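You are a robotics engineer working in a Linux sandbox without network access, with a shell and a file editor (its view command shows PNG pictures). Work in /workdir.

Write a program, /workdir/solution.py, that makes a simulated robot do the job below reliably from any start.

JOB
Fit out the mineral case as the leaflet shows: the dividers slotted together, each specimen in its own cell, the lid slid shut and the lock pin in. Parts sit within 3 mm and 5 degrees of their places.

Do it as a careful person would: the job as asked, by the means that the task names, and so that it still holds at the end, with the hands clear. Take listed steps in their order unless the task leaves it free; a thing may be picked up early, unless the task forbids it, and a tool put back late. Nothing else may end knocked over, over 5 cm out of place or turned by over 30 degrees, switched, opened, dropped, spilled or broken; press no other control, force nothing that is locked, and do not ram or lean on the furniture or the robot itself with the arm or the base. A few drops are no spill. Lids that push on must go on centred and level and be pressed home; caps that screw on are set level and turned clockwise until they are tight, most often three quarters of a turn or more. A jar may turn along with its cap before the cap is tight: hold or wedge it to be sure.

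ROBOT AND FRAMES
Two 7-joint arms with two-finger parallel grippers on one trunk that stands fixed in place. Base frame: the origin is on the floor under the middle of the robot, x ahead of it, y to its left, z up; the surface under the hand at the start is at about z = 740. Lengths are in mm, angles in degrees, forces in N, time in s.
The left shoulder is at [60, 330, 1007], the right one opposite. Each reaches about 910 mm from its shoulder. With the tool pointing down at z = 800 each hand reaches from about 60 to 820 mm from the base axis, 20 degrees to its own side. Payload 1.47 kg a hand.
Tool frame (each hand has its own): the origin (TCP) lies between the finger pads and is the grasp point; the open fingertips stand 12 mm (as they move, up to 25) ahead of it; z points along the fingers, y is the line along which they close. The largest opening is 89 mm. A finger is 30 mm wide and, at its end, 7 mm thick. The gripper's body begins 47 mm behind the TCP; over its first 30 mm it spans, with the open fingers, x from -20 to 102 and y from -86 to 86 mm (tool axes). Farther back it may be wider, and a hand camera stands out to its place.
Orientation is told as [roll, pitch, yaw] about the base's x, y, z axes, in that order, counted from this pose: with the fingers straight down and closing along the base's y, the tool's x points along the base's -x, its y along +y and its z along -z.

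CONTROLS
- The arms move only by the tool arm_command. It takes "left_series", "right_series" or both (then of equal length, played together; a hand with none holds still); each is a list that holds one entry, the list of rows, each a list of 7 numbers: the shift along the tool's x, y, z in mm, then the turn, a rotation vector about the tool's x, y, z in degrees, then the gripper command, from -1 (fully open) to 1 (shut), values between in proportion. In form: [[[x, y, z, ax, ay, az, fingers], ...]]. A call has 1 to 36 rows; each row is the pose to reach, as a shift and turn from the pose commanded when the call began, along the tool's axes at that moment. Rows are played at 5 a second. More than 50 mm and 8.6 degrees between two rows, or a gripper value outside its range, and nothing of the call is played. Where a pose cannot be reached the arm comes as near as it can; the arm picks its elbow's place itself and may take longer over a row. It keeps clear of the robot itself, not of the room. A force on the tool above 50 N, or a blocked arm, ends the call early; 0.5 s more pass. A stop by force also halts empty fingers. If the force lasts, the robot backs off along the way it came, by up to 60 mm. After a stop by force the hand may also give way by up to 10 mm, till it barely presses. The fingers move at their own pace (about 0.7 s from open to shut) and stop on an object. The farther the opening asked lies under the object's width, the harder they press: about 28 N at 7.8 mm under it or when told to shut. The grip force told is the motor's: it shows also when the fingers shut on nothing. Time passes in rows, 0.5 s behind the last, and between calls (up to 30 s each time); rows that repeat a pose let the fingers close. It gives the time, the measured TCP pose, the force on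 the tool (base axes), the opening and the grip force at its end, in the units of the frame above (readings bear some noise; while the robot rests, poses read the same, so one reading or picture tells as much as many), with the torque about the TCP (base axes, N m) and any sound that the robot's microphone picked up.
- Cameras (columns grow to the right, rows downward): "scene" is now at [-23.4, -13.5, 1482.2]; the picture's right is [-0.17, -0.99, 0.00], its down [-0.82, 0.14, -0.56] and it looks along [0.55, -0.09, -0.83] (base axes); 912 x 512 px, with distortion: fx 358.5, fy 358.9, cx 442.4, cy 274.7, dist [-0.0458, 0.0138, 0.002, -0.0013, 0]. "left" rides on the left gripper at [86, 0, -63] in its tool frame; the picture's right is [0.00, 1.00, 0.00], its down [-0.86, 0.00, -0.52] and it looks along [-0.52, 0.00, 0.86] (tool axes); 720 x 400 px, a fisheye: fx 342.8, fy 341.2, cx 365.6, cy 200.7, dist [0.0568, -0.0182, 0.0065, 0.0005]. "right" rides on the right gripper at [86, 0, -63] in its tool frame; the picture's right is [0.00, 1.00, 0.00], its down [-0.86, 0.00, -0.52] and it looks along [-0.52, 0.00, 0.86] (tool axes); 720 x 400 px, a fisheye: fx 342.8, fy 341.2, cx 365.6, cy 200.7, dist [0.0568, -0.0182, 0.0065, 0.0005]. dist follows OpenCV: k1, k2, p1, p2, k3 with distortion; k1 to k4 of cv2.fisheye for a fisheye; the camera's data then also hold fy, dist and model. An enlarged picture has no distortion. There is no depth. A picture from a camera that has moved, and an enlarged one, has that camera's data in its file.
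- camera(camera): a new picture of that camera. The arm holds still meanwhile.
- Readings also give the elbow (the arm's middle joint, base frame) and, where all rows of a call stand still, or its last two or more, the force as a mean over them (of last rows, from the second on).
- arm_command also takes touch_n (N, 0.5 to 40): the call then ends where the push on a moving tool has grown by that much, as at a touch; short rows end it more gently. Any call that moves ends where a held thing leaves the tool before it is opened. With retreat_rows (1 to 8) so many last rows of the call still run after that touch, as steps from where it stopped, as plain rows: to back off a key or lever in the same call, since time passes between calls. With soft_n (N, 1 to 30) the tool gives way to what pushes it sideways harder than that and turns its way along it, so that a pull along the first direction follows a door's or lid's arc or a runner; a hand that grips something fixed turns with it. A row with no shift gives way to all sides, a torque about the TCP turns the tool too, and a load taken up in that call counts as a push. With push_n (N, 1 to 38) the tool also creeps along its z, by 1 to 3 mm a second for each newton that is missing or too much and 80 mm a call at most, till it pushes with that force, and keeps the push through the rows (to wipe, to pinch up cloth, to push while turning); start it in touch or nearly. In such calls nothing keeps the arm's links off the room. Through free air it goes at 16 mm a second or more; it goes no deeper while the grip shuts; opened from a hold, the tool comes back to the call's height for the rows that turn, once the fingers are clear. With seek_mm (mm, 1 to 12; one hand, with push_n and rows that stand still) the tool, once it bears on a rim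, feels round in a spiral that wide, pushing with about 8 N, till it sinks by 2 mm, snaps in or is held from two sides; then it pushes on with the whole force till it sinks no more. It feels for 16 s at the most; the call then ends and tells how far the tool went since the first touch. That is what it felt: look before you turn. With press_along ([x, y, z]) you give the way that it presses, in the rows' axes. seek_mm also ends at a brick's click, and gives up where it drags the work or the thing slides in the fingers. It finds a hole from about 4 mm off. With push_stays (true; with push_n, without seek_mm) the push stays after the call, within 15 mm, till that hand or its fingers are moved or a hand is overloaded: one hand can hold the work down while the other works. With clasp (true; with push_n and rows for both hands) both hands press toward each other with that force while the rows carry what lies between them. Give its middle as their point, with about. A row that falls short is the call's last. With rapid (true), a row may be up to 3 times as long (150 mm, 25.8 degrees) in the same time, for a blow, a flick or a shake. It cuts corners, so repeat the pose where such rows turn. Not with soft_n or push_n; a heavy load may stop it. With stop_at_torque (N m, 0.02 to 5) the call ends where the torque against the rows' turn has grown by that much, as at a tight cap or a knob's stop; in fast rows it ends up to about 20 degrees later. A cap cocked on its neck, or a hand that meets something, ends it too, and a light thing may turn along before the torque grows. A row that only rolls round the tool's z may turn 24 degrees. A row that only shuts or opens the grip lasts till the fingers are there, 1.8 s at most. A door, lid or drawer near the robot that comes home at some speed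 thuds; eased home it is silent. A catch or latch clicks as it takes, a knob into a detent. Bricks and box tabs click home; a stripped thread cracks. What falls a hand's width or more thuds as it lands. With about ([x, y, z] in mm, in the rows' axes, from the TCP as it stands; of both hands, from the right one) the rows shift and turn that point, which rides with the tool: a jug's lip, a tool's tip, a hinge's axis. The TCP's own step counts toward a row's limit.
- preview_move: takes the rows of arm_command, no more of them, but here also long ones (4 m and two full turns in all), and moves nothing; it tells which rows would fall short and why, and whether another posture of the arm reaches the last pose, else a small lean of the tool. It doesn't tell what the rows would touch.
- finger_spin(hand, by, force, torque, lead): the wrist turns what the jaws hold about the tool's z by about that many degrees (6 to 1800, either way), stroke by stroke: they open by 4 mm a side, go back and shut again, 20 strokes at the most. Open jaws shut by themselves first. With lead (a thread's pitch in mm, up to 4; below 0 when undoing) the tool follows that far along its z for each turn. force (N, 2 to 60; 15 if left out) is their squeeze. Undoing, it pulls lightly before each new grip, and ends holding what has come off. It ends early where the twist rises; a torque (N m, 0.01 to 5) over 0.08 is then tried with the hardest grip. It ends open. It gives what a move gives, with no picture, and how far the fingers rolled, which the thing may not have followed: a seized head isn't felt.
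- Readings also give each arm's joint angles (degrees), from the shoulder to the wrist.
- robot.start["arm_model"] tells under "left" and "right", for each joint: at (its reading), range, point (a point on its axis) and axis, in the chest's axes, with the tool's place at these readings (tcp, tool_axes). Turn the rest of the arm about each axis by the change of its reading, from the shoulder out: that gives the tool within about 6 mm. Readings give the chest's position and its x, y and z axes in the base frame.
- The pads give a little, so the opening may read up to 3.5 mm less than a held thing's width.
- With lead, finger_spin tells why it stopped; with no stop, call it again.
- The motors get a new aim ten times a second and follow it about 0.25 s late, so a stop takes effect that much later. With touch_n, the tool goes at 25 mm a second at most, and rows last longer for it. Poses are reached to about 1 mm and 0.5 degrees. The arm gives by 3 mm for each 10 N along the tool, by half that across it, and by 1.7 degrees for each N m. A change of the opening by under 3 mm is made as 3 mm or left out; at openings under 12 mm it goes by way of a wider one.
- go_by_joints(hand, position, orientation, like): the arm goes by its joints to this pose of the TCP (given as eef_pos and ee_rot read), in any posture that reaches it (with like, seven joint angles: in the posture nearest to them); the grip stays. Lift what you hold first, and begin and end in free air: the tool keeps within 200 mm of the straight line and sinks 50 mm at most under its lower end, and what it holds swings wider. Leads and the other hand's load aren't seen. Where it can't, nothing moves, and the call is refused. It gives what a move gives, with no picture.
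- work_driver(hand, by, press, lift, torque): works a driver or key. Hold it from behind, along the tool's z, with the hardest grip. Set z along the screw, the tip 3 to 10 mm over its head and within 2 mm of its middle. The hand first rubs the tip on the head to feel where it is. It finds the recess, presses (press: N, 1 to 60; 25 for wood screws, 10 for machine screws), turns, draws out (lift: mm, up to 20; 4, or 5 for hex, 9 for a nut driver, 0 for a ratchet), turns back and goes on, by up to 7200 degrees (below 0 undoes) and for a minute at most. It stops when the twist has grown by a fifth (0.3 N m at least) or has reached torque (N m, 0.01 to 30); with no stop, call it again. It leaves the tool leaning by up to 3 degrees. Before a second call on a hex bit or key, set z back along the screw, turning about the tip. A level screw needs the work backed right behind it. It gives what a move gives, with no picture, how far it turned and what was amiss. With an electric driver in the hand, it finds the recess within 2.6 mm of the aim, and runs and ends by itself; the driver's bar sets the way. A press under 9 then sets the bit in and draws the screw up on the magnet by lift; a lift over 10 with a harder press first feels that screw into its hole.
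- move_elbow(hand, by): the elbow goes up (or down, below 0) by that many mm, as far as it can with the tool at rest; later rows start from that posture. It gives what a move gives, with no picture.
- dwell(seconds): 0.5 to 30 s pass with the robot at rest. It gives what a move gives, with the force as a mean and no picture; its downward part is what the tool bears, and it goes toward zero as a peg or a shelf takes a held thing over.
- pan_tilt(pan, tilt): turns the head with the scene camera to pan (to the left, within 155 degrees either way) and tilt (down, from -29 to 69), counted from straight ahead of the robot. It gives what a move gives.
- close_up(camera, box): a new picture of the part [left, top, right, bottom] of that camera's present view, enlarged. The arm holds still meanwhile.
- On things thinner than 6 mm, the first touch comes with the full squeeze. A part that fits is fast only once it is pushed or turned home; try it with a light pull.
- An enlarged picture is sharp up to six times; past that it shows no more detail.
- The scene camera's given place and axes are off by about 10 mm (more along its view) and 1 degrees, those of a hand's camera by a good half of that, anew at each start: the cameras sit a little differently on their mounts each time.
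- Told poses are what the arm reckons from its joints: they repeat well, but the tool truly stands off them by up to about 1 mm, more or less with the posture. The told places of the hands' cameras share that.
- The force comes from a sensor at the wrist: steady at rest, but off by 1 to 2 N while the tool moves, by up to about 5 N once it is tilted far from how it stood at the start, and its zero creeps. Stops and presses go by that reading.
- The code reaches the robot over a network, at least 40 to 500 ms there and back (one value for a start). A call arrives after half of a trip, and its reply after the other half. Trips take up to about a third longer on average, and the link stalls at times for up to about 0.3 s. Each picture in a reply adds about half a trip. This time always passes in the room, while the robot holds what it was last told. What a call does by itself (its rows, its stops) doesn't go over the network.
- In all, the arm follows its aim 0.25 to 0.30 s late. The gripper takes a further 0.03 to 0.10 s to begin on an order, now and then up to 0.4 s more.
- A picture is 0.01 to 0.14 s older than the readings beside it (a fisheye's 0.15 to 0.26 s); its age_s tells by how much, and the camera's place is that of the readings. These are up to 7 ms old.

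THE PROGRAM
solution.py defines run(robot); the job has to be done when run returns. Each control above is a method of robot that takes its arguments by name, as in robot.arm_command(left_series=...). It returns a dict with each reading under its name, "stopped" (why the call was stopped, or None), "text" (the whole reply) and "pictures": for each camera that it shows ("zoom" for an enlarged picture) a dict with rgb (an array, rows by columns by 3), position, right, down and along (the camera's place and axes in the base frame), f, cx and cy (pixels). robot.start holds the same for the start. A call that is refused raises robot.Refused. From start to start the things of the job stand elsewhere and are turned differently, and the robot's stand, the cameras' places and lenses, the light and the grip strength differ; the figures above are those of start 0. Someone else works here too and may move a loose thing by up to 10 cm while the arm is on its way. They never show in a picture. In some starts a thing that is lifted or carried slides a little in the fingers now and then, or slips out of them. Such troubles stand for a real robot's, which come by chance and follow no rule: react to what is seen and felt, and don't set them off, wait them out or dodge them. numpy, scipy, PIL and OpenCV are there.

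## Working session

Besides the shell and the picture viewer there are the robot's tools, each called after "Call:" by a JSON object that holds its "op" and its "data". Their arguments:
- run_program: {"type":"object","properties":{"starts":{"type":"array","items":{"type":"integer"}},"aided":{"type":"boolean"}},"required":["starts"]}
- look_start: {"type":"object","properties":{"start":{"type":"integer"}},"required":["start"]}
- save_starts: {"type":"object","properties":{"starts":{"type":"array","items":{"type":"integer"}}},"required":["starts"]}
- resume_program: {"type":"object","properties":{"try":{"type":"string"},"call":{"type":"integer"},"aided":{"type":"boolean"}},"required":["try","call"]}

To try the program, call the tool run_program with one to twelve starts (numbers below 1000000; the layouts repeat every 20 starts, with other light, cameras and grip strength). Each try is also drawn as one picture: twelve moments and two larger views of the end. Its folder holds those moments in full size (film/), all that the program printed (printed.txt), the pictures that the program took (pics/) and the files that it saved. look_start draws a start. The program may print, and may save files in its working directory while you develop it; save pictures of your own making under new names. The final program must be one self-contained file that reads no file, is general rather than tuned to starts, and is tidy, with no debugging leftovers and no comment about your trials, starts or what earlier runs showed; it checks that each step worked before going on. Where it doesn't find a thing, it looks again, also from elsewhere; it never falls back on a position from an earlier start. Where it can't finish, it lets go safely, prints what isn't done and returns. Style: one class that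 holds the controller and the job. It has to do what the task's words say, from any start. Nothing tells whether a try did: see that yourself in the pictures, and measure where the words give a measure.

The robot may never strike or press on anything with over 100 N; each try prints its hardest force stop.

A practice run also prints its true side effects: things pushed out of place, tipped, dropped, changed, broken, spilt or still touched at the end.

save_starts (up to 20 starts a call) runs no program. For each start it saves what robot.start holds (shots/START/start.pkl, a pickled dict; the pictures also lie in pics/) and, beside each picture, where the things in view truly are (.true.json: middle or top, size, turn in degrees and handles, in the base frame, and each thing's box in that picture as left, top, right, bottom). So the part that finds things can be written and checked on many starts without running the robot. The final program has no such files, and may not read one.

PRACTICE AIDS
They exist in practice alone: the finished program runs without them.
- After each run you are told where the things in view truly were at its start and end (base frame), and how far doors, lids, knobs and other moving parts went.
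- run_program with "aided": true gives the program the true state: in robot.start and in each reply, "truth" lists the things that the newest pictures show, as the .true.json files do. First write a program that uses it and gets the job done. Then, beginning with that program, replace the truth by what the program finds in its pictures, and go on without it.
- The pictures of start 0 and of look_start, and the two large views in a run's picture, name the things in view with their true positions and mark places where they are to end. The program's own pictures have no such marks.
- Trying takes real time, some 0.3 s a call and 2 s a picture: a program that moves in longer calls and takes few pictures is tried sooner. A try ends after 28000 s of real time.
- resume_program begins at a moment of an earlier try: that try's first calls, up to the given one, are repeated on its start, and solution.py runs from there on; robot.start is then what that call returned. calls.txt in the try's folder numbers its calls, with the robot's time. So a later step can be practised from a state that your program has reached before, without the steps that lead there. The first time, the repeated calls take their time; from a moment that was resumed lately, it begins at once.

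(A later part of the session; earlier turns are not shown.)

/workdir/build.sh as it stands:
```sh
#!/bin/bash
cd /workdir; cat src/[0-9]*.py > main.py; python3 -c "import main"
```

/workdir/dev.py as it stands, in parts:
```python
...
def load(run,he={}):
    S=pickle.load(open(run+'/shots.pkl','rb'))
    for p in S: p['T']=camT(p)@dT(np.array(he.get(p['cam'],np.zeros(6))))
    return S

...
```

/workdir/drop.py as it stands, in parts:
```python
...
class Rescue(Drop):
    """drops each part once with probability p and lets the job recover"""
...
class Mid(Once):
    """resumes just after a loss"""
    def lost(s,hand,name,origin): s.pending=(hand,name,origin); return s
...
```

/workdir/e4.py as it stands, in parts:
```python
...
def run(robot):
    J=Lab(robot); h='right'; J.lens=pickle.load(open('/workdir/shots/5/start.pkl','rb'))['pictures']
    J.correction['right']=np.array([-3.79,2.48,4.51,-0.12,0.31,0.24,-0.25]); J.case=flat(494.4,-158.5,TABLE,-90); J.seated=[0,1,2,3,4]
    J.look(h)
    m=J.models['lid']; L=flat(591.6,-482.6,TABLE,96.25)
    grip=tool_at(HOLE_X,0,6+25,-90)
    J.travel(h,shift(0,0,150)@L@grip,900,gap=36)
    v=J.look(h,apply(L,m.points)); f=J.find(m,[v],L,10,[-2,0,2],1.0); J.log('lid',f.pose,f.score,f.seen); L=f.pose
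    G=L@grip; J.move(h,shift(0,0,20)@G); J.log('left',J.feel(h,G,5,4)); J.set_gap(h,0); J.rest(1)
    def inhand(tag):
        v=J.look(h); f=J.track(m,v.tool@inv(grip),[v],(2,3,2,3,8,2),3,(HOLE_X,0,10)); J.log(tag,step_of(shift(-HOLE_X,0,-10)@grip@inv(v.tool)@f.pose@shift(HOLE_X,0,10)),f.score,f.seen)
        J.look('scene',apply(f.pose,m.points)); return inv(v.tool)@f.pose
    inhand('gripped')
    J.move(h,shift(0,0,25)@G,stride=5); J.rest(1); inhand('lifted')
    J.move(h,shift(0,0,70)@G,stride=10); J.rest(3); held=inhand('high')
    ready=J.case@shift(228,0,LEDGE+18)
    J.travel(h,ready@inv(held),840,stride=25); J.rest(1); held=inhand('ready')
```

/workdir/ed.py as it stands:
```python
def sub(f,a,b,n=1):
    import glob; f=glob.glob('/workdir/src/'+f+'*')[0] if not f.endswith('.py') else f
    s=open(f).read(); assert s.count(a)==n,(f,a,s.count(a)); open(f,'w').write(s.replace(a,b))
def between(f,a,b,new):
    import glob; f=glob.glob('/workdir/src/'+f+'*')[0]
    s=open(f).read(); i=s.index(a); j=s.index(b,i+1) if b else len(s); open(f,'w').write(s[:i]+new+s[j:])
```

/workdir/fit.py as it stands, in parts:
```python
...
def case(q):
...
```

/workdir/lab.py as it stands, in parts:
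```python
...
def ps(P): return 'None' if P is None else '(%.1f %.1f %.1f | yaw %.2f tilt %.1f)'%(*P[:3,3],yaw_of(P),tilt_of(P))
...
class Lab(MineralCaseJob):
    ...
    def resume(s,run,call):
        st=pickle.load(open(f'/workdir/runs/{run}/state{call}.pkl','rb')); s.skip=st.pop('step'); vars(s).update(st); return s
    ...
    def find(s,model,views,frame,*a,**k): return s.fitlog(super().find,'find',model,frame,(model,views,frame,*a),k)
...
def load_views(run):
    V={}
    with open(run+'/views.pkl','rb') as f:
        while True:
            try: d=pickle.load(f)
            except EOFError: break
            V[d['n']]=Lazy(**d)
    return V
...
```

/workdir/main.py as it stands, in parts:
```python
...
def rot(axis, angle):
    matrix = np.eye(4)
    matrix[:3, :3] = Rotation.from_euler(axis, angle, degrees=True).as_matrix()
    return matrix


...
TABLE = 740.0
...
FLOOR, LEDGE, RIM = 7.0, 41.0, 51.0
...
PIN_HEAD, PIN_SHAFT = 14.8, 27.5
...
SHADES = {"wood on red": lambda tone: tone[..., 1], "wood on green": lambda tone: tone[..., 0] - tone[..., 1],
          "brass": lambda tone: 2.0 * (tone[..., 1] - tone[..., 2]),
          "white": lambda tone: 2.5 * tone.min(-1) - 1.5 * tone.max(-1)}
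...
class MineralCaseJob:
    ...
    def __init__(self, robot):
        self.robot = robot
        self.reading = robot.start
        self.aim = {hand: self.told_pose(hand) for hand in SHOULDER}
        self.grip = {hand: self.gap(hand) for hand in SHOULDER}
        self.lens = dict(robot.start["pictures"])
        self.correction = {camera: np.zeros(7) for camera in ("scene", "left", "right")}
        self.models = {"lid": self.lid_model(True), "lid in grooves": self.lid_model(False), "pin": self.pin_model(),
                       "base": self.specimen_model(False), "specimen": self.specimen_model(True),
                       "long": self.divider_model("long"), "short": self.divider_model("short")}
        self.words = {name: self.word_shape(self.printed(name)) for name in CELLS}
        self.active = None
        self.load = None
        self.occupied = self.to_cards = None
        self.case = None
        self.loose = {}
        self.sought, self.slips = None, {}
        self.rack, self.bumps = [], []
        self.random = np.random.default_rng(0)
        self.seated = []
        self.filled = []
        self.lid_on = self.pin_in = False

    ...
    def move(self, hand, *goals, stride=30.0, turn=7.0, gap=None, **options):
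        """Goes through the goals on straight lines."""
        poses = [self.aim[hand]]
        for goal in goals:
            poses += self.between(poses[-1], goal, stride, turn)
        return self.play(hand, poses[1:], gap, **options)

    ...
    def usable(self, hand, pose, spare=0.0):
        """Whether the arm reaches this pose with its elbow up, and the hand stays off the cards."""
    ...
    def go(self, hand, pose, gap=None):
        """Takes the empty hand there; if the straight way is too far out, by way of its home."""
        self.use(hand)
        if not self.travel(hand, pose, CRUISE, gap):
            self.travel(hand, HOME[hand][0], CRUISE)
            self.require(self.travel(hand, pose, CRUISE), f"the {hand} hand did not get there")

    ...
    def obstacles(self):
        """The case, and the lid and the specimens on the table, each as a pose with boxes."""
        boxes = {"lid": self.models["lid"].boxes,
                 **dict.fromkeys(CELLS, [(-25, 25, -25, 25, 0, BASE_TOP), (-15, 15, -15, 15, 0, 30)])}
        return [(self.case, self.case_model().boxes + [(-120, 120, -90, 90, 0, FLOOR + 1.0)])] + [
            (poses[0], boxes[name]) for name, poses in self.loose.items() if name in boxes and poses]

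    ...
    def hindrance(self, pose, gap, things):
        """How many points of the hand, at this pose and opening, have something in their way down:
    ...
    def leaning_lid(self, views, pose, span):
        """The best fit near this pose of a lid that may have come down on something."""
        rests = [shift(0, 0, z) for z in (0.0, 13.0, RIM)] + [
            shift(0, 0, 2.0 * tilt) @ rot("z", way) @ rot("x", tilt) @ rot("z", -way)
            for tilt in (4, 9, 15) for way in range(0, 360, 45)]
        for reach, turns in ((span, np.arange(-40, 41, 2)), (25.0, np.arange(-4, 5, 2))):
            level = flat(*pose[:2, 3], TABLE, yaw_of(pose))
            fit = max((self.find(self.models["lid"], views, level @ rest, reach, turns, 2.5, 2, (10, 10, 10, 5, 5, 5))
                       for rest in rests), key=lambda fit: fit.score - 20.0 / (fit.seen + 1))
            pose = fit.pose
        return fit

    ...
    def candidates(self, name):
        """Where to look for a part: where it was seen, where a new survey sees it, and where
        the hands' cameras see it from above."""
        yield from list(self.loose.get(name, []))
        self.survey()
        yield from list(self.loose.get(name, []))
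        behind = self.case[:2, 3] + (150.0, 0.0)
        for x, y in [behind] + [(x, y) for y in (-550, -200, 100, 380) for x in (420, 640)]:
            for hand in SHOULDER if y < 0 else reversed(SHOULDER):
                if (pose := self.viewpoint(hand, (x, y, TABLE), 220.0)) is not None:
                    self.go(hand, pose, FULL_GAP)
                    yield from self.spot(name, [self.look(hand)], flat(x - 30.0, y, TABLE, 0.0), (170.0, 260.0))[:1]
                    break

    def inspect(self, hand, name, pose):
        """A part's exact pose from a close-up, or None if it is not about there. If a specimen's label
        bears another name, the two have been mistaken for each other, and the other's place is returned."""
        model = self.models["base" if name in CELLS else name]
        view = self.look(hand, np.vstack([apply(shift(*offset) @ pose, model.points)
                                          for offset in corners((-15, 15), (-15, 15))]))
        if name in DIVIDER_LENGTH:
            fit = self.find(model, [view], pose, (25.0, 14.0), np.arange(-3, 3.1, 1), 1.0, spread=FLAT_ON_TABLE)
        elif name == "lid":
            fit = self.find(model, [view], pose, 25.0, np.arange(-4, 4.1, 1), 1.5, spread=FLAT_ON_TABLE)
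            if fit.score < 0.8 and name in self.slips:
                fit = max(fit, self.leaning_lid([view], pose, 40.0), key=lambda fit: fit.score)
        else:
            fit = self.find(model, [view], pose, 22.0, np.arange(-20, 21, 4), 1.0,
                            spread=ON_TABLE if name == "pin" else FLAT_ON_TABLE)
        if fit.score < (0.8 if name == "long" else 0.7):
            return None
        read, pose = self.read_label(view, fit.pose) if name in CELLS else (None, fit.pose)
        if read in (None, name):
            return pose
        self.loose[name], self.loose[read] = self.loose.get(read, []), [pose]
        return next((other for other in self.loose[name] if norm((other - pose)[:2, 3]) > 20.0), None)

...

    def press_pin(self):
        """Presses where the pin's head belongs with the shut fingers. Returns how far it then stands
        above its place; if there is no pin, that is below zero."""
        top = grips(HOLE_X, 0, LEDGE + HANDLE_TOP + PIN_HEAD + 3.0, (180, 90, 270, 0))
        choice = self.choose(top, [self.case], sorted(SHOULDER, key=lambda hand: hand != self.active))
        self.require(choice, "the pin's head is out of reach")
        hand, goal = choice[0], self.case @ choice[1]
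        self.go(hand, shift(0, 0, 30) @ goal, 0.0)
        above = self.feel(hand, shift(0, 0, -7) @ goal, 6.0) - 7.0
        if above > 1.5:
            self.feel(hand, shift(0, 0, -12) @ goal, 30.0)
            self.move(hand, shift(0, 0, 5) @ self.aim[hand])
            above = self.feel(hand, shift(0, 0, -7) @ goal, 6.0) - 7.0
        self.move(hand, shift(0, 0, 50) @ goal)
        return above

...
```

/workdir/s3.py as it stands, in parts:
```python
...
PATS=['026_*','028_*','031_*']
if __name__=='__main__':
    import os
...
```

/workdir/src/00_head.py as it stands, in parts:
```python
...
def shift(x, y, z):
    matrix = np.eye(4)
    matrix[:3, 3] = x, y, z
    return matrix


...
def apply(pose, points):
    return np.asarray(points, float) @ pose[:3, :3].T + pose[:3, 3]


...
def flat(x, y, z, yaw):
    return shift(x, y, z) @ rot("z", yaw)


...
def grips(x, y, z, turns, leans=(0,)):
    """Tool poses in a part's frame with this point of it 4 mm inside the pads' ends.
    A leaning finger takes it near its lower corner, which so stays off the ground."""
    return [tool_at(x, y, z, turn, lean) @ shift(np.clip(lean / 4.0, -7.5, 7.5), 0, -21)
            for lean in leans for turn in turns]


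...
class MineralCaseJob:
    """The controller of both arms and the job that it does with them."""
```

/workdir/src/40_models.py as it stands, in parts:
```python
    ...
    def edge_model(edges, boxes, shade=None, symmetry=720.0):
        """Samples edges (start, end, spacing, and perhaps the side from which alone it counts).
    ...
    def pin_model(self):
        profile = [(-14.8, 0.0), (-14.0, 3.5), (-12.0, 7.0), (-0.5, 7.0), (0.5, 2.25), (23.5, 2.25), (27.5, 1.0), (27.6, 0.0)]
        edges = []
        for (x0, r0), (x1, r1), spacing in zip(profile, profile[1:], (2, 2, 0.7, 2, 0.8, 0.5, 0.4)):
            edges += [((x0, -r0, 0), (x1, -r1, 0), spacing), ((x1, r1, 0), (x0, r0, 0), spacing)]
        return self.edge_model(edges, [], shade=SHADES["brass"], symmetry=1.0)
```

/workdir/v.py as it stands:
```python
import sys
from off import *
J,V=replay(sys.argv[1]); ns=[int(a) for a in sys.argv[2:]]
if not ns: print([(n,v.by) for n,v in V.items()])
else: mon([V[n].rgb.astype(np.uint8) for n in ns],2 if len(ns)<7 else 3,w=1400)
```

```bash
cd /workdir; cat > /tmp/e.py <<'EOF'
from ed import *
sub('60','''        rests = [shift(0, 0, z) for z in (0.0, 13.0, RIM)] + [
            shift(0, 0, 2.0 * tilt) @ rot("z", way) @ rot("x", tilt) @ rot("z", -way)
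            for tilt in (4, 9, 15) for way in range(0, 360, 45)]
''','''        whole_case = (self.case, [(-124, 124, -94, 94, 0, RIM - 1.0)])
        views = [SimpleNamespace(**{**vars(view), "screens": view.screens + [whole_case]}) for view in views]
        rests = [shift(0, 0, z) for z in (0.0, 13.0, RIM)] + [
            shift(0, 0, 1.8 * tilt) @ rot("z", way) @ rot("x", tilt) @ rot("z", -way)
            for tilt in (4, 9, 15, 21) for way in range(0, 360, 45)]
''')
sub('60','key=lambda fit: fit.score - 20.0 / (fit.seen + 1))\n            pose','key=lambda fit: fit.score - 50.0 / (fit.seen + 1))\n            pose')
sub('10','''"pin": self.pin_model(),
''','''"pin": self.pin_model(),
                       "pin on its head": self.collar_model(),
''')
open('/workdir/src/40_models.py','a').write('''    def collar_model(self):
        """The underside of the pin's head, as it shows when the pin stands on its head."""
        ring = [apply(rot("z", turn), (6.4, 0.0, PIN_HEAD)) for turn in range(0, 361, 20)]
        return self.edge_model([(start, end, 0.5) for start, end in zip(ring, ring[1:])], [], SHADES["brass"])

''')
sub('60','''        if fit.score < (0.8 if name == "long" else 0.7):
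            return None
''','''        if fit.score < (0.8 if name == "long" else 0.7):
            if name == "pin" and name in self.slips:
                self.topple_pin(hand, view, pose)
            return None
''')
sub('80','''    def press_pin(self):''','''    def topple_pin(self, hand, view, pose):
        """If the pin has landed on its head about there, the shut fingers push it over."""
        fit = self.find(self.models["pin on its head"], [view], pose @ shift(0, 0, -7), 35.0, (0,), 1.0, spread=(10, 10, 0, 0, 0, 0))
        strokes = [[fit.pose @ grip @ shift(side, y, 0) for y in (-20, 20)] for side in (0, 10, -10)
                   for grip in grips(0, 0, 34, range(0, 360, 15)) if self.usable(hand, fit.pose @ grip)]
        if fit.score > 0.8 and strokes:
            things = self.obstacles()
            start, end = min(strokes, key=lambda stroke: sum(self.hindrance(at, 0.0, things) for at in stroke))
            self.go(hand, start @ shift(0, 0, -60), 0.0)
            self.move(hand, start, end, stride=4.0, touch_n=5.0)
            self.move(hand, self.aim[hand] @ shift(0, 0, -60))

    def press_pin(self):''')
EOF
PYTHONPATH=. python3 /tmp/e.py; ./build.sh; cat off.py | head -20; cat > u1.py <<'EOF'
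from lab import *
import pickle
def job(v):
    st=pickle.load(open('shots/5/start.pkl','rb')); j=MineralCaseJob(SimpleNamespace(start=st)); vars(j).update(copy.deepcopy(v.state)); return j
def solid(v): v.rgb; v.screens; return v
if __name__=='__main__':
    V=load_views('runs/034_start39'); vs=[solid(V[n]) for n in range(83,89)]; j=job(vs[0])
    for p,y in (((380,-130),60),((340,-200),40)):
        t=time.time(); f=j.leaning_lid(vs,flat(*p,TABLE,y),220.0); print(ps(f.pose),f.score,f.seen,time.time()-t)
    V=load_views('runs/035_start40')
    for n in V:
        v=V[n]
        if v.by=='inspect' and 195<n<300:
            j=job(v); pose=flat(*(v.tool@shift(0,0,96))[:2,3],TABLE,0); f=j.find(j.models['pin on its head'],[v],pose,35.0,(0,),1.0,spread=(10,10,0,0,0,0)); print(n,ps(f.pose),'%.2f'%f.score,f.seen)
EOF
python3 u1.py
```

```text
from lab import *
from mon import mon
def job_for(start):
    return MineralCaseJob(SimpleNamespace(start=pickle.load(open(f'/workdir/shots/{start%20}/start.pkl','rb'))))
def views_of(J,run):
    V=[]
    for p in pickle.load(open(run+'/shots.pkl','rb')):
        v=J.view_of(p['cam'],p); v.tag=p.get('tag'); v.truth=p.get('truth'); v.obj=p.get('obj'); v.gap=p.get('gap'); V.append(v)
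    return V
def replay(run):
    import glob
    run=glob.glob(f'/workdir/runs/{run}')[0]
    J=job_for(int(run.split('start')[-1].split('_')[0])); return J,load_views(run)
def at(J,v):
    for k,x in v.state.items(): setattr(J,k,x)
    return v
def draw(J,v,items,im=None):
    im=v.rgb.astype(np.uint8).copy() if im is None else im
    for m,P in items:
        W=apply(P,m.points);uv=J.project(v,W);ok=J.shows(v,W,uv)&J.in_sight(m,apply(inv(P),J.eye(v)[:3,3]))
(294.5 -211.8 775.9 | yaw 48.13 tilt 18.9) 0.8309248554913294 692 25.93743634223938
(294.5 -211.8 776.0 | yaw 48.14 tilt 18.9) 0.8338150289017341 692 27.542999267578125
198 (441.6 143.5 740.0 | yaw -0.00 tilt 0.0) 0.32 72
201 (465.7 133.6 740.0 | yaw -0.00 tilt 0.0) 0.32 72
204 (399.4 191.0 740.0 | yaw -0.00 tilt 0.0) 0.32 72
207 (521.6 -28.2 740.0 | yaw -0.00 tilt 0.0) 0.57 72
214 (588.7 554.4 740.0 | yaw -0.00 tilt 0.0) 0.42 72
228 (478.8 139.4 740.0 | yaw -0.00 tilt 0.0) 0.31 72
231 (465.8 133.4 740.0 | yaw -0.00 tilt 0.0) 0.31 72
234 (399.5 191.0 740.0 | yaw -0.00 tilt 0.0) 0.33 72
237 (521.4 -28.3 740.0 | yaw -0.00 tilt 0.0) 0.57 72
244 (588.2 555.2 740.0 | yaw -0.00 tilt 0.0) 0.33 72
254 (521.7 -27.8 740.0 | yaw -0.00 tilt 0.0) 0.57 72
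260 (410.8 -459.4 740.0 | yaw -0.00 tilt 0.0) 0.31 72
269 (421.0 41.0 740.0 | yaw -0.00 tilt 0.0) 0.31 72
275 (504.9 1.9 740.0 | yaw -0.00 tilt 0.0) 0.17 72
289 (517.0 42.0 740.0 | yaw -0.00 tilt 0.0) 0.51 72
```

```bash
cd /workdir; cat > u2.py <<'EOF'
from u1 import *
V=load_views('runs/035_start40')
for r in (5.6,6.0,6.3,6.7,7.0):
  out=[]
  for n in (207,254,289,214,198,269):
    v=V[n]; j=job(v); ring=[apply(rot("z", t), (r, 0.0, PIN_HEAD)) for t in range(0, 361, 20)]
    m=j.edge_model([(a,b,0.5) for a,b in zip(ring,ring[1:])],[],SHADES['brass'])
    pose=flat(*(v.tool@shift(0,0,96))[:2,3],TABLE,0); f=j.find(m,[v],pose,35.0,(0,),1.0,spread=(10,10,0,0,0,0)); out.append('%.2f'%f.score)
  print(r,out)
EOF
python3 u2.py; grep -n "def track" -A48 src/50_fit.py
```

```text
5.6 ['0.46', '0.54', '0.50', '0.32', '0.32', '0.22']
6.0 ['0.54', '0.46', '0.40', '0.33', '0.31', '0.29']
6.3 ['0.56', '0.57', '0.46', '0.40', '0.29', '0.28']
6.7 ['0.73', '0.64', '0.42', '0.42', '0.28', '0.23']
7.0 ['0.86', '0.91', '0.46', '0.37', '0.29', '0.20']
61:    def track(self, model, pose, views, spread=ON_TABLE, reach=3.0, pivot=(0.0, 0.0, 0.0)):
62-        """Pulls a pose onto the pictures' edges. Its score is the share of points that then agree."""
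63-        def moved(values):
64-            return pose @ shift(*pivot) @ nudge(values) @ shift(*np.negative(pivot))
65-
66-        values = np.zeros(6)
67-        for distance in (reach, 0.7 * reach, 0.5 * reach, 1.0, 0.7):
68-            matches = [match for view in views if (match := self.match_edges(view, model, moved(values), distance))]
69-            if not matches:
70-                return SimpleNamespace(pose=pose, score=0.0, seen=0, agree=np.zeros(0, bool), index=np.zeros(0, int))
71-            found = np.concatenate([match.found for match in matches])
72-            values = self.solve(lambda trial: np.concatenate([self.misses(match, moved(trial)) for match in matches]),
73-                                values, spread, found, 0.25 * distance)
74-        agree = np.concatenate([match.found & (abs(self.misses(match, moved(values))) < 0.3 + 0.5 / match.scale)
75-                                for match in matches])
76-        return SimpleNamespace(pose=moved(values), score=agree.mean(), seen=len(agree), agree=agree,
77-                               index=np.concatenate([match.index for match in matches]))
78-
79-    def edge_field(self, views, points, cell, shade):
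80-        """Edge directions on a lattice as complex numbers: of the gradient if a shade is given,
81-        else at twice its angle, which leaves out which side is the brighter."""
82-        total, count = 0.0, 0.0
83-        for view in views:
84-            blur = 0.4 * cell * view.focal[0] / norm(points.mean((0, 1)) - view.told[:3, 3])
85-            tone, shown = self.sample(view, points, cv2.GaussianBlur(view.tone, (0, 0), max(blur, 0.3)))
86-            tone = shade(tone) if shade else tone
87-            field = (cv2.Sobel(tone, cv2.CV_32F, 1, 0) + 1j * cv2.Sobel(tone, cv2.CV_32F, 0, 1)) / 8.0
88-            if shade:
89-                field /= abs(field) + 0.35
90-            else:
91-                field = (field ** 2).sum(-1)
92-                field /= abs(field) + 0.06
93-            total, count = total + field * shown, count + shown
94-        return (total / np.maximum(count, 1)).astype(np.complex64)
95-
96-    def search(self, model, views, frame, span, yaws, cell, count=1, apart=6.0):
97-        """The poses in the frame's xy plane, within span of its origin, where the model's level
98-        edges correlate best with the pictures; the best comes first."""
99-        level = abs(model.along[:, 2]) < 0.1
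100-        spots = model.points[level, 0] + 1j * model.points[level, 1]
101-        across = 1j * (model.along[level, 0] + 1j * model.along[level, 1])
102-        heights = np.round(model.points[level, 2] / 2.0)
103-        extent = np.broadcast_to(span, 2)
104-        size = [fft.next_fast_len(int(2 * (half + abs(spots).max()) / cell) + 4) for half in extent]
105-        xs, ys = ((np.arange(n) - n // 2) * cell for n in size)
106-        layers = [(chosen, fft.fft2(self.edge_field(
107-            views, self.lattice(frame, xs, ys, model.points[level, 2][chosen].mean()), cell, model.shade)))
108-            for chosen in (heights == height for height in np.unique(heights))]
109-        inside = (abs(xs) <= extent[0]) & (abs(ys) <= extent[1])[:, None]
```

```bash
cd /workdir; sed -i 's/(6.4, 0.0, PIN_HEAD)/(7.0, 0.0, PIN_HEAD)/' src/40_models.py; sed -i 's/if fit.score > 0.8 and strokes/if fit.score > 0.7 and strokes/' src/80_job.py; ./build.sh; sed -n '208,219p' runs/035_start40/log.txt | cut -c1-130; ls runs/035_start40/*.pkl
```

```text
#165 t1058.2  right=11 touch_n=3.0 -> [453.5, -643.3, 767.2] [-0.1, 49.7, 58.2] F[-0.2, 0.2, -0.2]  gap 31.8 q[-1, 37, -22, 114, -
   feel insert_pin left 10.5
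#166 t1059.1  right=1 -> [453.5, -643.3, 768.4] [-0.2, 49.6, 58.2] F[0.3, -0.1, -0.4]  gap 31.8 q[-1, 37, -22, 114, -46, 54, 136] 
#167 t1060.8  right=3 -> [453.4, -643.3, 768.3] [-0.2, 49.6, 58.2] F[0.3, -0.1, -0.4]  gap 14.1 q[-1, 37, -22, 114, -46, 54, 136] 
#169 close_up right
   track insert_pin (444.8 -655.9 747.0 | yaw -121.24 tilt 0.0) moved [ 0.5 -2.2  0.   0.   0.   0.3] score 0.84/106
#170 t1063.7  right=4 -> [452.6, -643.1, 792.9] [-0.2, 49.6, 58.2] F[0.2, 0.0, -0.9]  gap 14.1 q[0, 33, -23, 114, -46, 56, 135]  
   DROP at row 21 of 25 (534.9 -95.8 867.6 | yaw 106.64 tilt 31.6)
#171 t1070.4  right=26 -> [544.3, -8.8, 869.4] [0.9, -40.4, 114.0] F[-0.6, 0.3, 1.1]  gap 26.3 q[4, 32, 20, 98, 36, 60, 66]  
#172 t1072.1  right=4 -> [544.2, -8.7, 869.4] [0.9, -40.4, 114.0] F[-0.7, 0.3, 0.8]  gap 0.0 q[4, 32, 20, 98, 36, 60, 66]  
   TROUBLE it was lost on the way
#173 t1073.6  right=3 -> [544.2, -8.7, 869.4] [0.9, -40.4, 114.0] F[-0.6, 0.4, 0.8]  gap 8.1 q[4, 32, 20, 98, 36, 60, 66]  
runs/035_start40/state0.pkl
runs/035_start40/state113.pkl
runs/035_start40/views.pkl
```

```bash
cd /workdir; cat > solution.py <<'EOF'
import sys; sys.path.insert(0,'/workdir')
from drop import *
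def run(robot): Mid(robot,[],1).resume('035_start40',113).lost('right','pin',(453.4,-643.3,768.3,58.2)).run()
EOF
```

```text
(no output)
```

Call:
{"op": "resume_program", "data": {"try": "035_start40", "call": 587}}

```text
start 40: the program ran to its end; ended at 1281 s after 122 calls; force stops 0; side effects: none; picture: runs/039_start40/film.png
truly, at the start (base frame, mm): mineral case middle [447.0, -127.0, 765.0], turned 6.0 degrees; short divider middle [332.0, -410.0, 757.0], turned -82.0 degrees; short divider middle [361.0, -406.0, 757.0], turned -82.0 degrees; short divider middle [391.0, -402.0, 757.0], turned -82.0 degrees; long divider middle [421.0, -398.0, 757.0], turned -82.0 degrees; long divider middle [451.0, -394.0, 757.0], turned -82.0 degrees; pyrite specimen middle [649.0, 204.0, 755.0], turned -4.0 degrees; malachite specimen middle [559.0, 361.0, 755.0], turned -85.0 degrees; quartz specimen middle [573.0, 261.0, 755.0], turned -38.0 degrees; garnet specimen middle [442.0, 343.0, 753.0], turned 145.0 degrees; lapis specimen middle [406.0, 166.0, 754.0], turned 2.0 degrees; calcite specimen middle [593.0, 66.0, 753.0], turned -76.0 degrees; obsidian specimen middle [356.0, 285.0, 755.0], turned 60.0 degrees; sulphur specimen middle [661.0, -119.0, 755.0], turned 163.0 degrees; amethyst specimen middle [481.0, 216.0, 755.0], turned -150.0 degrees; galena specimen middle [395.0, 81.0, 754.0], turned -110.0 degrees
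truly, at the end (base frame, mm): mineral case middle [490.0, 114.0, 765.0], turned -65.0 degrees; short divider middle [511.0, 68.0, 757.0], turned 25.0 degrees; short divider middle [466.0, 166.0, 757.0], turned 25.0 degrees; short divider middle [489.0, 117.0, 757.0], turned 25.0 degrees; long divider middle [513.0, 129.0, 757.0], turned -65.0 degrees; long divider middle [463.0, 106.0, 757.0], turned -65.0 degrees; pyrite specimen middle [503.0, 214.0, 762.0], turned -66.0 degrees; malachite specimen middle [525.0, 164.0, 762.0], turned -65.0 degrees; quartz specimen middle [548.0, 114.0, 762.0], turned -65.0 degrees; garnet specimen middle [571.0, 65.0, 760.0], turned -65.0 degrees; lapis specimen middle [455.0, 190.0, 761.0], turned -66.0 degrees; calcite specimen middle [477.0, 140.0, 760.0], turned -66.0 degrees; obsidian specimen middle [500.0, 92.0, 762.0], turned -65.0 degrees; sulphur specimen middle [522.0, 43.0, 762.0], turned -66.0 degrees; amethyst specimen middle [406.0, 168.0, 762.0], turned -65.0 degrees; galena specimen middle [428.0, 119.0, 761.0], turned -66.0 degrees
lock_lid(): lost.
The case is fitted out and locked.
```

```bash
cd /workdir; grep "TROUBLE\|SURVEY\|find topple\|find inspect\|STOP" runs/039_start40/log.txt | cut -c1-140 | head -30; python3 v.py 039_start40 $(grep "camera right" runs/039_start40/log.txt | tail -1 | sed 's/#\([0-9]*\).*/\1/')
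```

```text
   SURVEY (490.7 112.4 740.0 | yaw -65.50 tilt 0.0) {'pin': [[448.0, 162.0]], 'lid': []}
   SURVEY (490.7 112.4 740.0 | yaw -65.50 tilt 0.0) {'pin': [[448.0, 162.0]], 'lid': []}
   find inspect (461.9 162.8 792.0 | yaw 23.73 tilt 0.0) moved [13.4 -2.9  0.   0.   0.   9.2] score 0.32/124
   find topple_pin (478.2 150.2 785.0 | yaw 14.50 tilt 0.0) moved [ 26.  -19.2   0.    0.    0.   -0. ] score 0.30/90
   find inspect (449.4 160.6 792.0 | yaw -155.24 tilt 0.0) moved [-3.1  2.6  0.   0.   0.  -9.7] score 0.31/124
   find topple_pin (478.1 154.0 785.0 | yaw -145.50 tilt 0.0) moved [-22.9  24.2   0.    0.    0.    0. ] score 0.37/90
   find inspect (429.0 174.5 792.0 | yaw -65.06 tilt 0.0) moved [ 1.9 13.1  0.   0.   0.   0.4] score 0.35/124
   find topple_pin (428.6 163.0 785.0 | yaw -65.50 tilt 0.0) moved [12.2  8.   0.   0.   0.  -0. ] score 0.37/90
   find inspect (509.9 -32.4 747.0 | yaw 0.87 tilt 0.0) moved [-21.1  -5.9   0.    0.    0.    0.9] score 0.23/124
   find topple_pin (521.1 -27.8 740.0 | yaw -0.00 tilt 0.0) moved [-9.9 -1.3  0.   0.   0.   0. ] score 0.86/90
   find inspect (587.0 560.2 747.0 | yaw 26.50 tilt 0.0) moved [ 11.7  19.    0.    0.    0.  -23.5] score 0.16/124
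   find topple_pin (586.1 560.2 740.0 | yaw 50.00 tilt 0.0) moved [11.2 19.6  0.   0.   0.   0. ] score 0.32/90
   SURVEY (491.0 112.3 740.0 | yaw -65.49 tilt 0.0) {'pin': [[449.0, 162.0]], 'lid': []}
   find inspect (460.4 161.1 792.0 | yaw 24.64 tilt 0.0) moved [11.3 -4.   0.   0.   0.  10.1] score 0.44/124
   find topple_pin (478.4 149.1 785.0 | yaw 14.51 tilt 0.0) moved [ 25.7 -20.1   0.    0.    0.    0. ] score 0.27/90
   find inspect (428.8 174.5 792.0 | yaw -65.11 tilt 0.0) moved [ 1.6 14.1  0.   0.   0.   0.4] score 0.35/124
   find topple_pin (428.4 162.7 785.0 | yaw -65.49 tilt 0.0) moved [12.2  8.9  0.   0.   0.   0. ] score 0.36/90
   find inspect (449.1 160.9 792.0 | yaw -155.03 tilt 0.0) moved [-2.8  1.9  0.   0.   0.  -9.5] score 0.31/124
   find topple_pin (477.7 154.1 785.0 | yaw -145.49 tilt 0.0) moved [-22.5  23.6   0.    0.    0.   -0. ] score 0.32/90
   find inspect (568.7 538.5 747.0 | yaw 65.15 tilt 0.0) moved [-16.6  19.    0.    0.    0.   15.1] score 0.19/124
   find topple_pin (575.0 554.3 740.0 | yaw 50.00 tilt 0.0) moved [-0.6 24.4  0.   0.   0.   0. ] score 0.33/90
   find inspect (600.3 566.6 747.0 | yaw -153.85 tilt 0.0) moved [ -9.9 -16.    0.    0.    0.  -13.8] score 0.31/124
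   find topple_pin (608.8 566.1 740.0 | yaw -140.00 tilt 0.0) moved [-16.1 -10.1   0.    0.    0.   -0. ] score 0.36/90
   find inspect (500.3 -30.4 747.0 | yaw -170.50 tilt 0.0) moved [-1.7  0.5  0.   0.   0.  -0.5] score 0.94/124
#92 t1228.0  right=4 touch_n=3.0 -> [530.7, -103.3, 767.4] [-0.1, 0.2, -139.7] F[-0.1, -0.6, 0.2]  gap 40.7 q[36, 28, -11, 116, 9, 37, -21] 
   find inspect (540.3 -104.3 747.0 | yaw 112.79 tilt 0.0) moved [ 0.5 -0.6  0.   0.   0.  -2.3] score 0.94/124
#100 t1243.7  right=11 touch_n=3.0 -> [547.3, -117.8, 767.7] [0.0, 49.9, -67.2] F[-0.1, 0.5, 1.4]  gap 32.6 q[-2, 41, 10, 101, 46, 64, -138]
#115 t1270.8  right=15 touch_n=6.0 -> [537.7, 8.8, 837.5] [0.0, -0.1, 114.5] F[0.1, -0.4, 0.3]  gap 0.0 q[51, 31, -18, 98, 12, 53, 93] STOP 
```

```bash
cd /workdir; cat > /tmp/e.py <<'EOF'
from ed import *
sub('60','''        behind = self.case[:2, 3] + (150.0, 0.0)
        for x, y in [behind] + [(x, y) for y in (-550, -200, 100, 380) for x in (420, 640)]:
''','''        likely = ([self.slips[name].point[:2]] if name in self.slips else []) + [self.case[:2, 3] + (150.0, 0.0)]
        for x, y in likely + [(x, y) for y in (-550, -200, 100, 380) for x in (420, 640)]:
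''')
EOF
PYTHONPATH=. python3 /tmp/e.py; ./build.sh; cat > solution.py <<'EOF'
import sys; sys.path.insert(0,'/workdir')
from drop import *
def run(robot): Rescue(robot,{'seat_divider':0.6},'seat_divider',window=(0.1,0.7)).run()
EOF
```

```text
(no output)
```

Call:
{"op": "run_program", "data": {"starts": [5,13,23,28]}}

```text
start 5: the program ran to its end; ended at 612 s after 231 calls; force stops 0; side effects: none; picture: runs/040_start5/film.png
truly, at the start (base frame, mm): mineral case middle [495.0, -158.0, 765.0], turned -90.0 degrees; short divider middle [340.0, -445.0, 757.0], turned -90.0 degrees; short divider middle [370.0, -445.0, 757.0], turned -90.0 degrees; short divider middle [400.0, -445.0, 757.0], turned -90.0 degrees; long divider middle [430.0, -445.0, 757.0], turned -90.0 degrees; long divider middle [460.0, -445.0, 757.0], turned -90.0 degrees; pyrite specimen middle [460.0, 305.0, 755.0], turned -23.0 degrees; malachite specimen middle [637.0, 327.0, 755.0], turned 160.0 degrees; quartz specimen middle [585.0, 217.0, 755.0], turned -55.0 degrees; garnet specimen middle [339.0, -52.0, 753.0], turned -101.0 degrees; lapis specimen middle [504.0, 65.0, 754.0], turned -87.0 degrees; calcite specimen middle [582.0, 128.0, 753.0], turned -125.0 degrees; obsidian specimen middle [363.0, 296.0, 755.0], turned 169.0 degrees; sulphur specimen middle [343.0, 95.0, 755.0], turned -174.0 degrees; amethyst specimen middle [470.0, 224.0, 755.0], turned -56.0 degrees; galena specimen middle [632.0, -140.0, 754.0], turned 172.0 degrees
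truly, at the end (base frame, mm): mineral case middle [495.0, -158.0, 765.0], turned -90.0 degrees; short divider middle [495.0, -209.0, 757.0], turned 0.0 degrees; short divider middle [496.0, -101.0, 757.0], turned -180.0 degrees; short divider middle [495.0, -155.0, 757.0], turned 0.0 degrees; long divider middle [468.0, -155.0, 757.0], turned 90.0 degrees; long divider middle [522.0, -155.0, 757.0], turned 90.0 degrees; pyrite specimen middle [460.0, 305.0, 755.0], turned -23.0 degrees; malachite specimen middle [637.0, 327.0, 755.0], turned 160.0 degrees; quartz specimen middle [585.0, 217.0, 755.0], turned -55.0 degrees; garnet specimen middle [339.0, -52.0, 753.0], turned -101.0 degrees; lapis specimen middle [504.0, 65.0, 754.0], turned -87.0 degrees; calcite specimen middle [582.0, 128.0, 753.0], turned -125.0 degrees; obsidian specimen middle [363.0, 296.0, 755.0], turned 169.0 degrees; sulphur specimen middle [343.0, 95.0, 755.0], turned -174.0 degrees; amethyst specimen middle [470.0, 224.0, 755.0], turned -56.0 degrees; galena specimen middle [632.0, -140.0, 754.0], turned 172.0 degrees
seat_divider(0,): it was lost on the way.
seat_divider(2,): it was lost on the way.
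Not done: pyrite, malachite, quartz, garnet, lapis, calcite, obsidian, sulphur, amethyst, galena, rhodonite, amazonite, the lid, the pin

start 13: the program ran to its end; ended at 642 s after 263 calls; force stops 0; side effects: none; picture: runs/040_start13/film.png
truly, at the start (base frame, mm): mineral case middle [599.0, -166.0, 765.0], turned 165.0 degrees; short divider middle [402.0, -444.0, 757.0], turned -89.0 degrees; short divider middle [432.0, -443.0, 757.0], turned -89.0 degrees; short divider middle [462.0, -442.0, 757.0], turned -89.0 degrees; long divider middle [492.0, -441.0, 757.0], turned -89.0 degrees; long divider middle [522.0, -441.0, 757.0], turned -89.0 degrees; pyrite specimen middle [712.0, 330.0, 755.0], turned 19.0 degrees; malachite specimen middle [415.0, 171.0, 755.0], turned 173.0 degrees; quartz specimen middle [532.0, 280.0, 755.0], turned -134.0 degrees; garnet specimen middle [818.0, -38.0, 753.0], turned -74.0 degrees; lapis specimen middle [434.0, 14.0, 754.0], turned -136.0 degrees; calcite specimen middle [571.0, 15.0, 753.0], turned -77.0 degrees; obsidian specimen middle [625.0, 364.0, 755.0], turned 99.0 degrees; sulphur specimen middle [481.0, 195.0, 755.0], turned -179.0 degrees; amethyst specimen middle [427.0, 351.0, 755.0], turned -80.0 degrees; galena specimen middle [528.0, 88.0, 754.0], turned 165.0 degrees
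truly, at the end (base frame, mm): mineral case middle [599.0, -166.0, 765.0], turned 164.0 degrees; short divider middle [551.0, -152.0, 757.0], turned 75.0 degrees; short divider middle [603.0, -167.0, 757.0], turned 75.0 degrees; short divider middle [654.0, -181.0, 757.0], turned 75.0 degrees; long divider middle [610.0, -141.0, 757.0], turned 165.0 degrees; long divider middle [595.0, -193.0, 757.0], turned -15.0 degrees; pyrite specimen middle [712.0, 330.0, 755.0], turned 19.0 degrees; malachite specimen middle [415.0, 171.0, 755.0], turned 173.0 degrees; quartz specimen middle [532.0, 280.0, 755.0], turned -134.0 degrees; garnet specimen middle [818.0, -38.0, 753.0], turned -74.0 degrees; lapis specimen middle [434.0, 14.0, 754.0], turned -136.0 degrees; calcite specimen middle [571.0, 15.0, 753.0], turned -77.0 degrees; obsidian specimen middle [625.0, 364.0, 755.0], turned 99.0 degrees; sulphur specimen middle [481.0, 195.0, 755.0], turned -179.0 degrees; amethyst specimen middle [427.0, 351.0, 755.0], turned -80.0 degrees; galena specimen middle [528.0, 88.0, 754.0], turned 165.0 degrees
seat_divider(1,): it was lost on the way.
seat_divider(2,): it was lost on the way.
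seat_divider(2,): the fingers met something on their way down.
Not done: pyrite, malachite, quartz, garnet, lapis, calcite, obsidian, sulphur, amethyst, galena, rhodonite, amazonite, the lid, the pin

start 23: the program ran to its end; ended at 1688 s after 832 calls; force stops 0; side effects: none; picture: runs/040_start23/film.png
truly, at the start (base frame, mm): mineral case middle [434.0, -239.0, 765.0], turned -85.0 degrees; short divider middle [286.0, -504.0, 757.0], turned -94.0 degrees; short divider middle [315.0, -506.0, 757.0], turned -94.0 degrees; short divider middle [345.0, -508.0, 757.0], turned -94.0 degrees; long divider middle [375.0, -510.0, 757.0], turned -94.0 degrees; long divider middle [405.0, -512.0, 757.0], turned -94.0 degrees; pyrite specimen middle [467.0, 301.0, 755.0], turned -165.0 degrees; malachite specimen middle [263.0, 127.0, 755.0], turned 16.0 degrees; quartz specimen middle [550.0, 30.0, 755.0], turned -98.0 degrees; garnet specimen middle [586.0, -355.0, 753.0], turned -75.0 degrees; lapis specimen middle [270.0, -162.0, 754.0], turned 93.0 degrees; calcite specimen middle [440.0, 2.0, 753.0], turned -67.0 degrees; obsidian specimen middle [357.0, 105.0, 755.0], turned -49.0 degrees; sulphur specimen middle [334.0, -50.0, 755.0], turned -81.0 degrees; amethyst specimen middle [264.0, 43.0, 755.0], turned -28.0 degrees; galena specimen middle [538.0, 211.0, 754.0], turned 28.0 degrees
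truly, at the end (base frame, mm): mineral case middle [430.0, -239.0, 765.0], turned -85.0 degrees; short divider middle [430.0, -235.0, 757.0], turned 5.0 degrees; short divider middle [426.0, -181.0, 757.0], turned -175.0 degrees; short divider middle [322.0, -508.0, 755.0], turned -95.0 degrees; long divider middle [403.0, -238.0, 757.0], turned 95.0 degrees; long divider middle [457.0, -234.0, 757.0], turned 95.0 degrees; pyrite specimen middle [467.0, 301.0, 755.0], turned -165.0 degrees; malachite specimen middle [263.0, 127.0, 755.0], turned 16.0 degrees; quartz specimen middle [550.0, 30.0, 755.0], turned -98.0 degrees; garnet specimen middle [586.0, -355.0, 753.0], turned -75.0 degrees; lapis specimen middle [270.0, -162.0, 754.0], turned 93.0 degrees; calcite specimen middle [440.0, 2.0, 753.0], turned -67.0 degrees; obsidian specimen middle [357.0, 105.0, 755.0], turned -49.0 degrees; sulphur specimen middle [334.0, -50.0, 755.0], turned -81.0 degrees; amethyst specimen middle [264.0, 43.0, 755.0], turned -28.0 degrees; galena specimen middle [538.0, 211.0, 754.0], turned 28.0 degrees
seat_divider(2,): it was lost on the way.
seat_divider(3,): it was lost on the way.
seat_divider(3,): it does not go into its slots.
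seat_divider(4,): it is nowhere to be seen within reach.
seat_divider(4,): it is nowhere to be seen within reach.
seat_divider(4,): it is nowhere to be seen within reach.
seat_divider(4,): it is nowhere to be seen within reach.
seat_divider(4,): it is nowhere to be seen within reach.
seat_divider(4,): it is nowhere to be seen within reach.
seat_divider(4,): it is nowhere to be seen within reach.
seat_divider(4,): it is nowhere to be seen within reach.
seat_divider(4,): it is nowhere to be seen within reach.
Not done: divider 5, pyrite, malachite, quartz, garnet, lapis, calcite, obsidian, sulphur, amethyst, galena, rhodonite, amazonite, the lid, the pin

start 28: the program ran to its end; ended at 943 s after 332 calls; force stops 0; side effects: none; picture: runs/040_start28/film.png
truly, at the start (base frame, mm): mineral case middle [536.0, -159.0, 765.0], turned -87.0 degrees; short divider middle [390.0, -427.0, 757.0], turned -103.0 degrees; short divider middle [419.0, -434.0, 757.0], turned -103.0 degrees; short divider middle [448.0, -441.0, 757.0], turned -103.0 degrees; long divider middle [477.0, -447.0, 757.0], turned -103.0 degrees; long divider middle [507.0, -454.0, 757.0], turned -103.0 degrees; pyrite specimen middle [427.0, 339.0, 755.0], turned 51.0 degrees; malachite specimen middle [670.0, 235.0, 755.0], turned -96.0 degrees; quartz specimen middle [656.0, 312.0, 755.0], turned 118.0 degrees; garnet specimen middle [696.0, -135.0, 753.0], turned -154.0 degrees; lapis specimen middle [389.0, -33.0, 754.0], turned 174.0 degrees; calcite specimen middle [675.0, 22.0, 753.0], turned -66.0 degrees; obsidian specimen middle [560.0, 83.0, 755.0], turned -103.0 degrees; sulphur specimen middle [393.0, 231.0, 755.0], turned -100.0 degrees; amethyst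 specimen middle [469.0, 130.0, 755.0], turned -30.0 degrees; galena specimen middle [491.0, 215.0, 754.0], turned -135.0 degrees
truly, at the end (base frame, mm): mineral case middle [535.0, -159.0, 765.0], turned -87.0 degrees; short divider middle [537.0, -209.0, 757.0], turned 3.0 degrees; short divider middle [533.0, -101.0, 757.0], turned 3.0 degrees; short divider middle [535.0, -155.0, 757.0], turned 3.0 degrees; long divider middle [562.0, -153.0, 757.0], turned -88.0 degrees; long divider middle [508.0, -156.0, 757.0], turned -88.0 degrees; pyrite specimen middle [427.0, 339.0, 755.0], turned 51.0 degrees; malachite specimen middle [670.0, 235.0, 755.0], turned -96.0 degrees; quartz specimen middle [656.0, 312.0, 755.0], turned 118.0 degrees; garnet specimen middle [696.0, -135.0, 753.0], turned -154.0 degrees; lapis specimen middle [389.0, -33.0, 754.0], turned 174.0 degrees; calcite specimen middle [675.0, 22.0, 753.0], turned -66.0 degrees; obsidian specimen middle [560.0, 83.0, 755.0], turned -103.0 degrees; sulphur specimen middle [393.0, 231.0, 755.0], turned -100.0 degrees; amethyst specimen middle [469.0, 130.0, 755.0], turned -30.0 degrees; galena specimen middle [491.0, 215.0, 754.0], turned -135.0 degrees
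seat_divider(0,): it was lost on the way.
seat_divider(1,): it was lost on the way.
seat_divider(2,): it was lost on the way.
seat_divider(4,): it was lost on the way.
Not done: pyrite, malachite, quartz, garnet, lapis, calcite, obsidian, sulphur, amethyst, galena, rhodonite, amazonite, the lid, the pin
```

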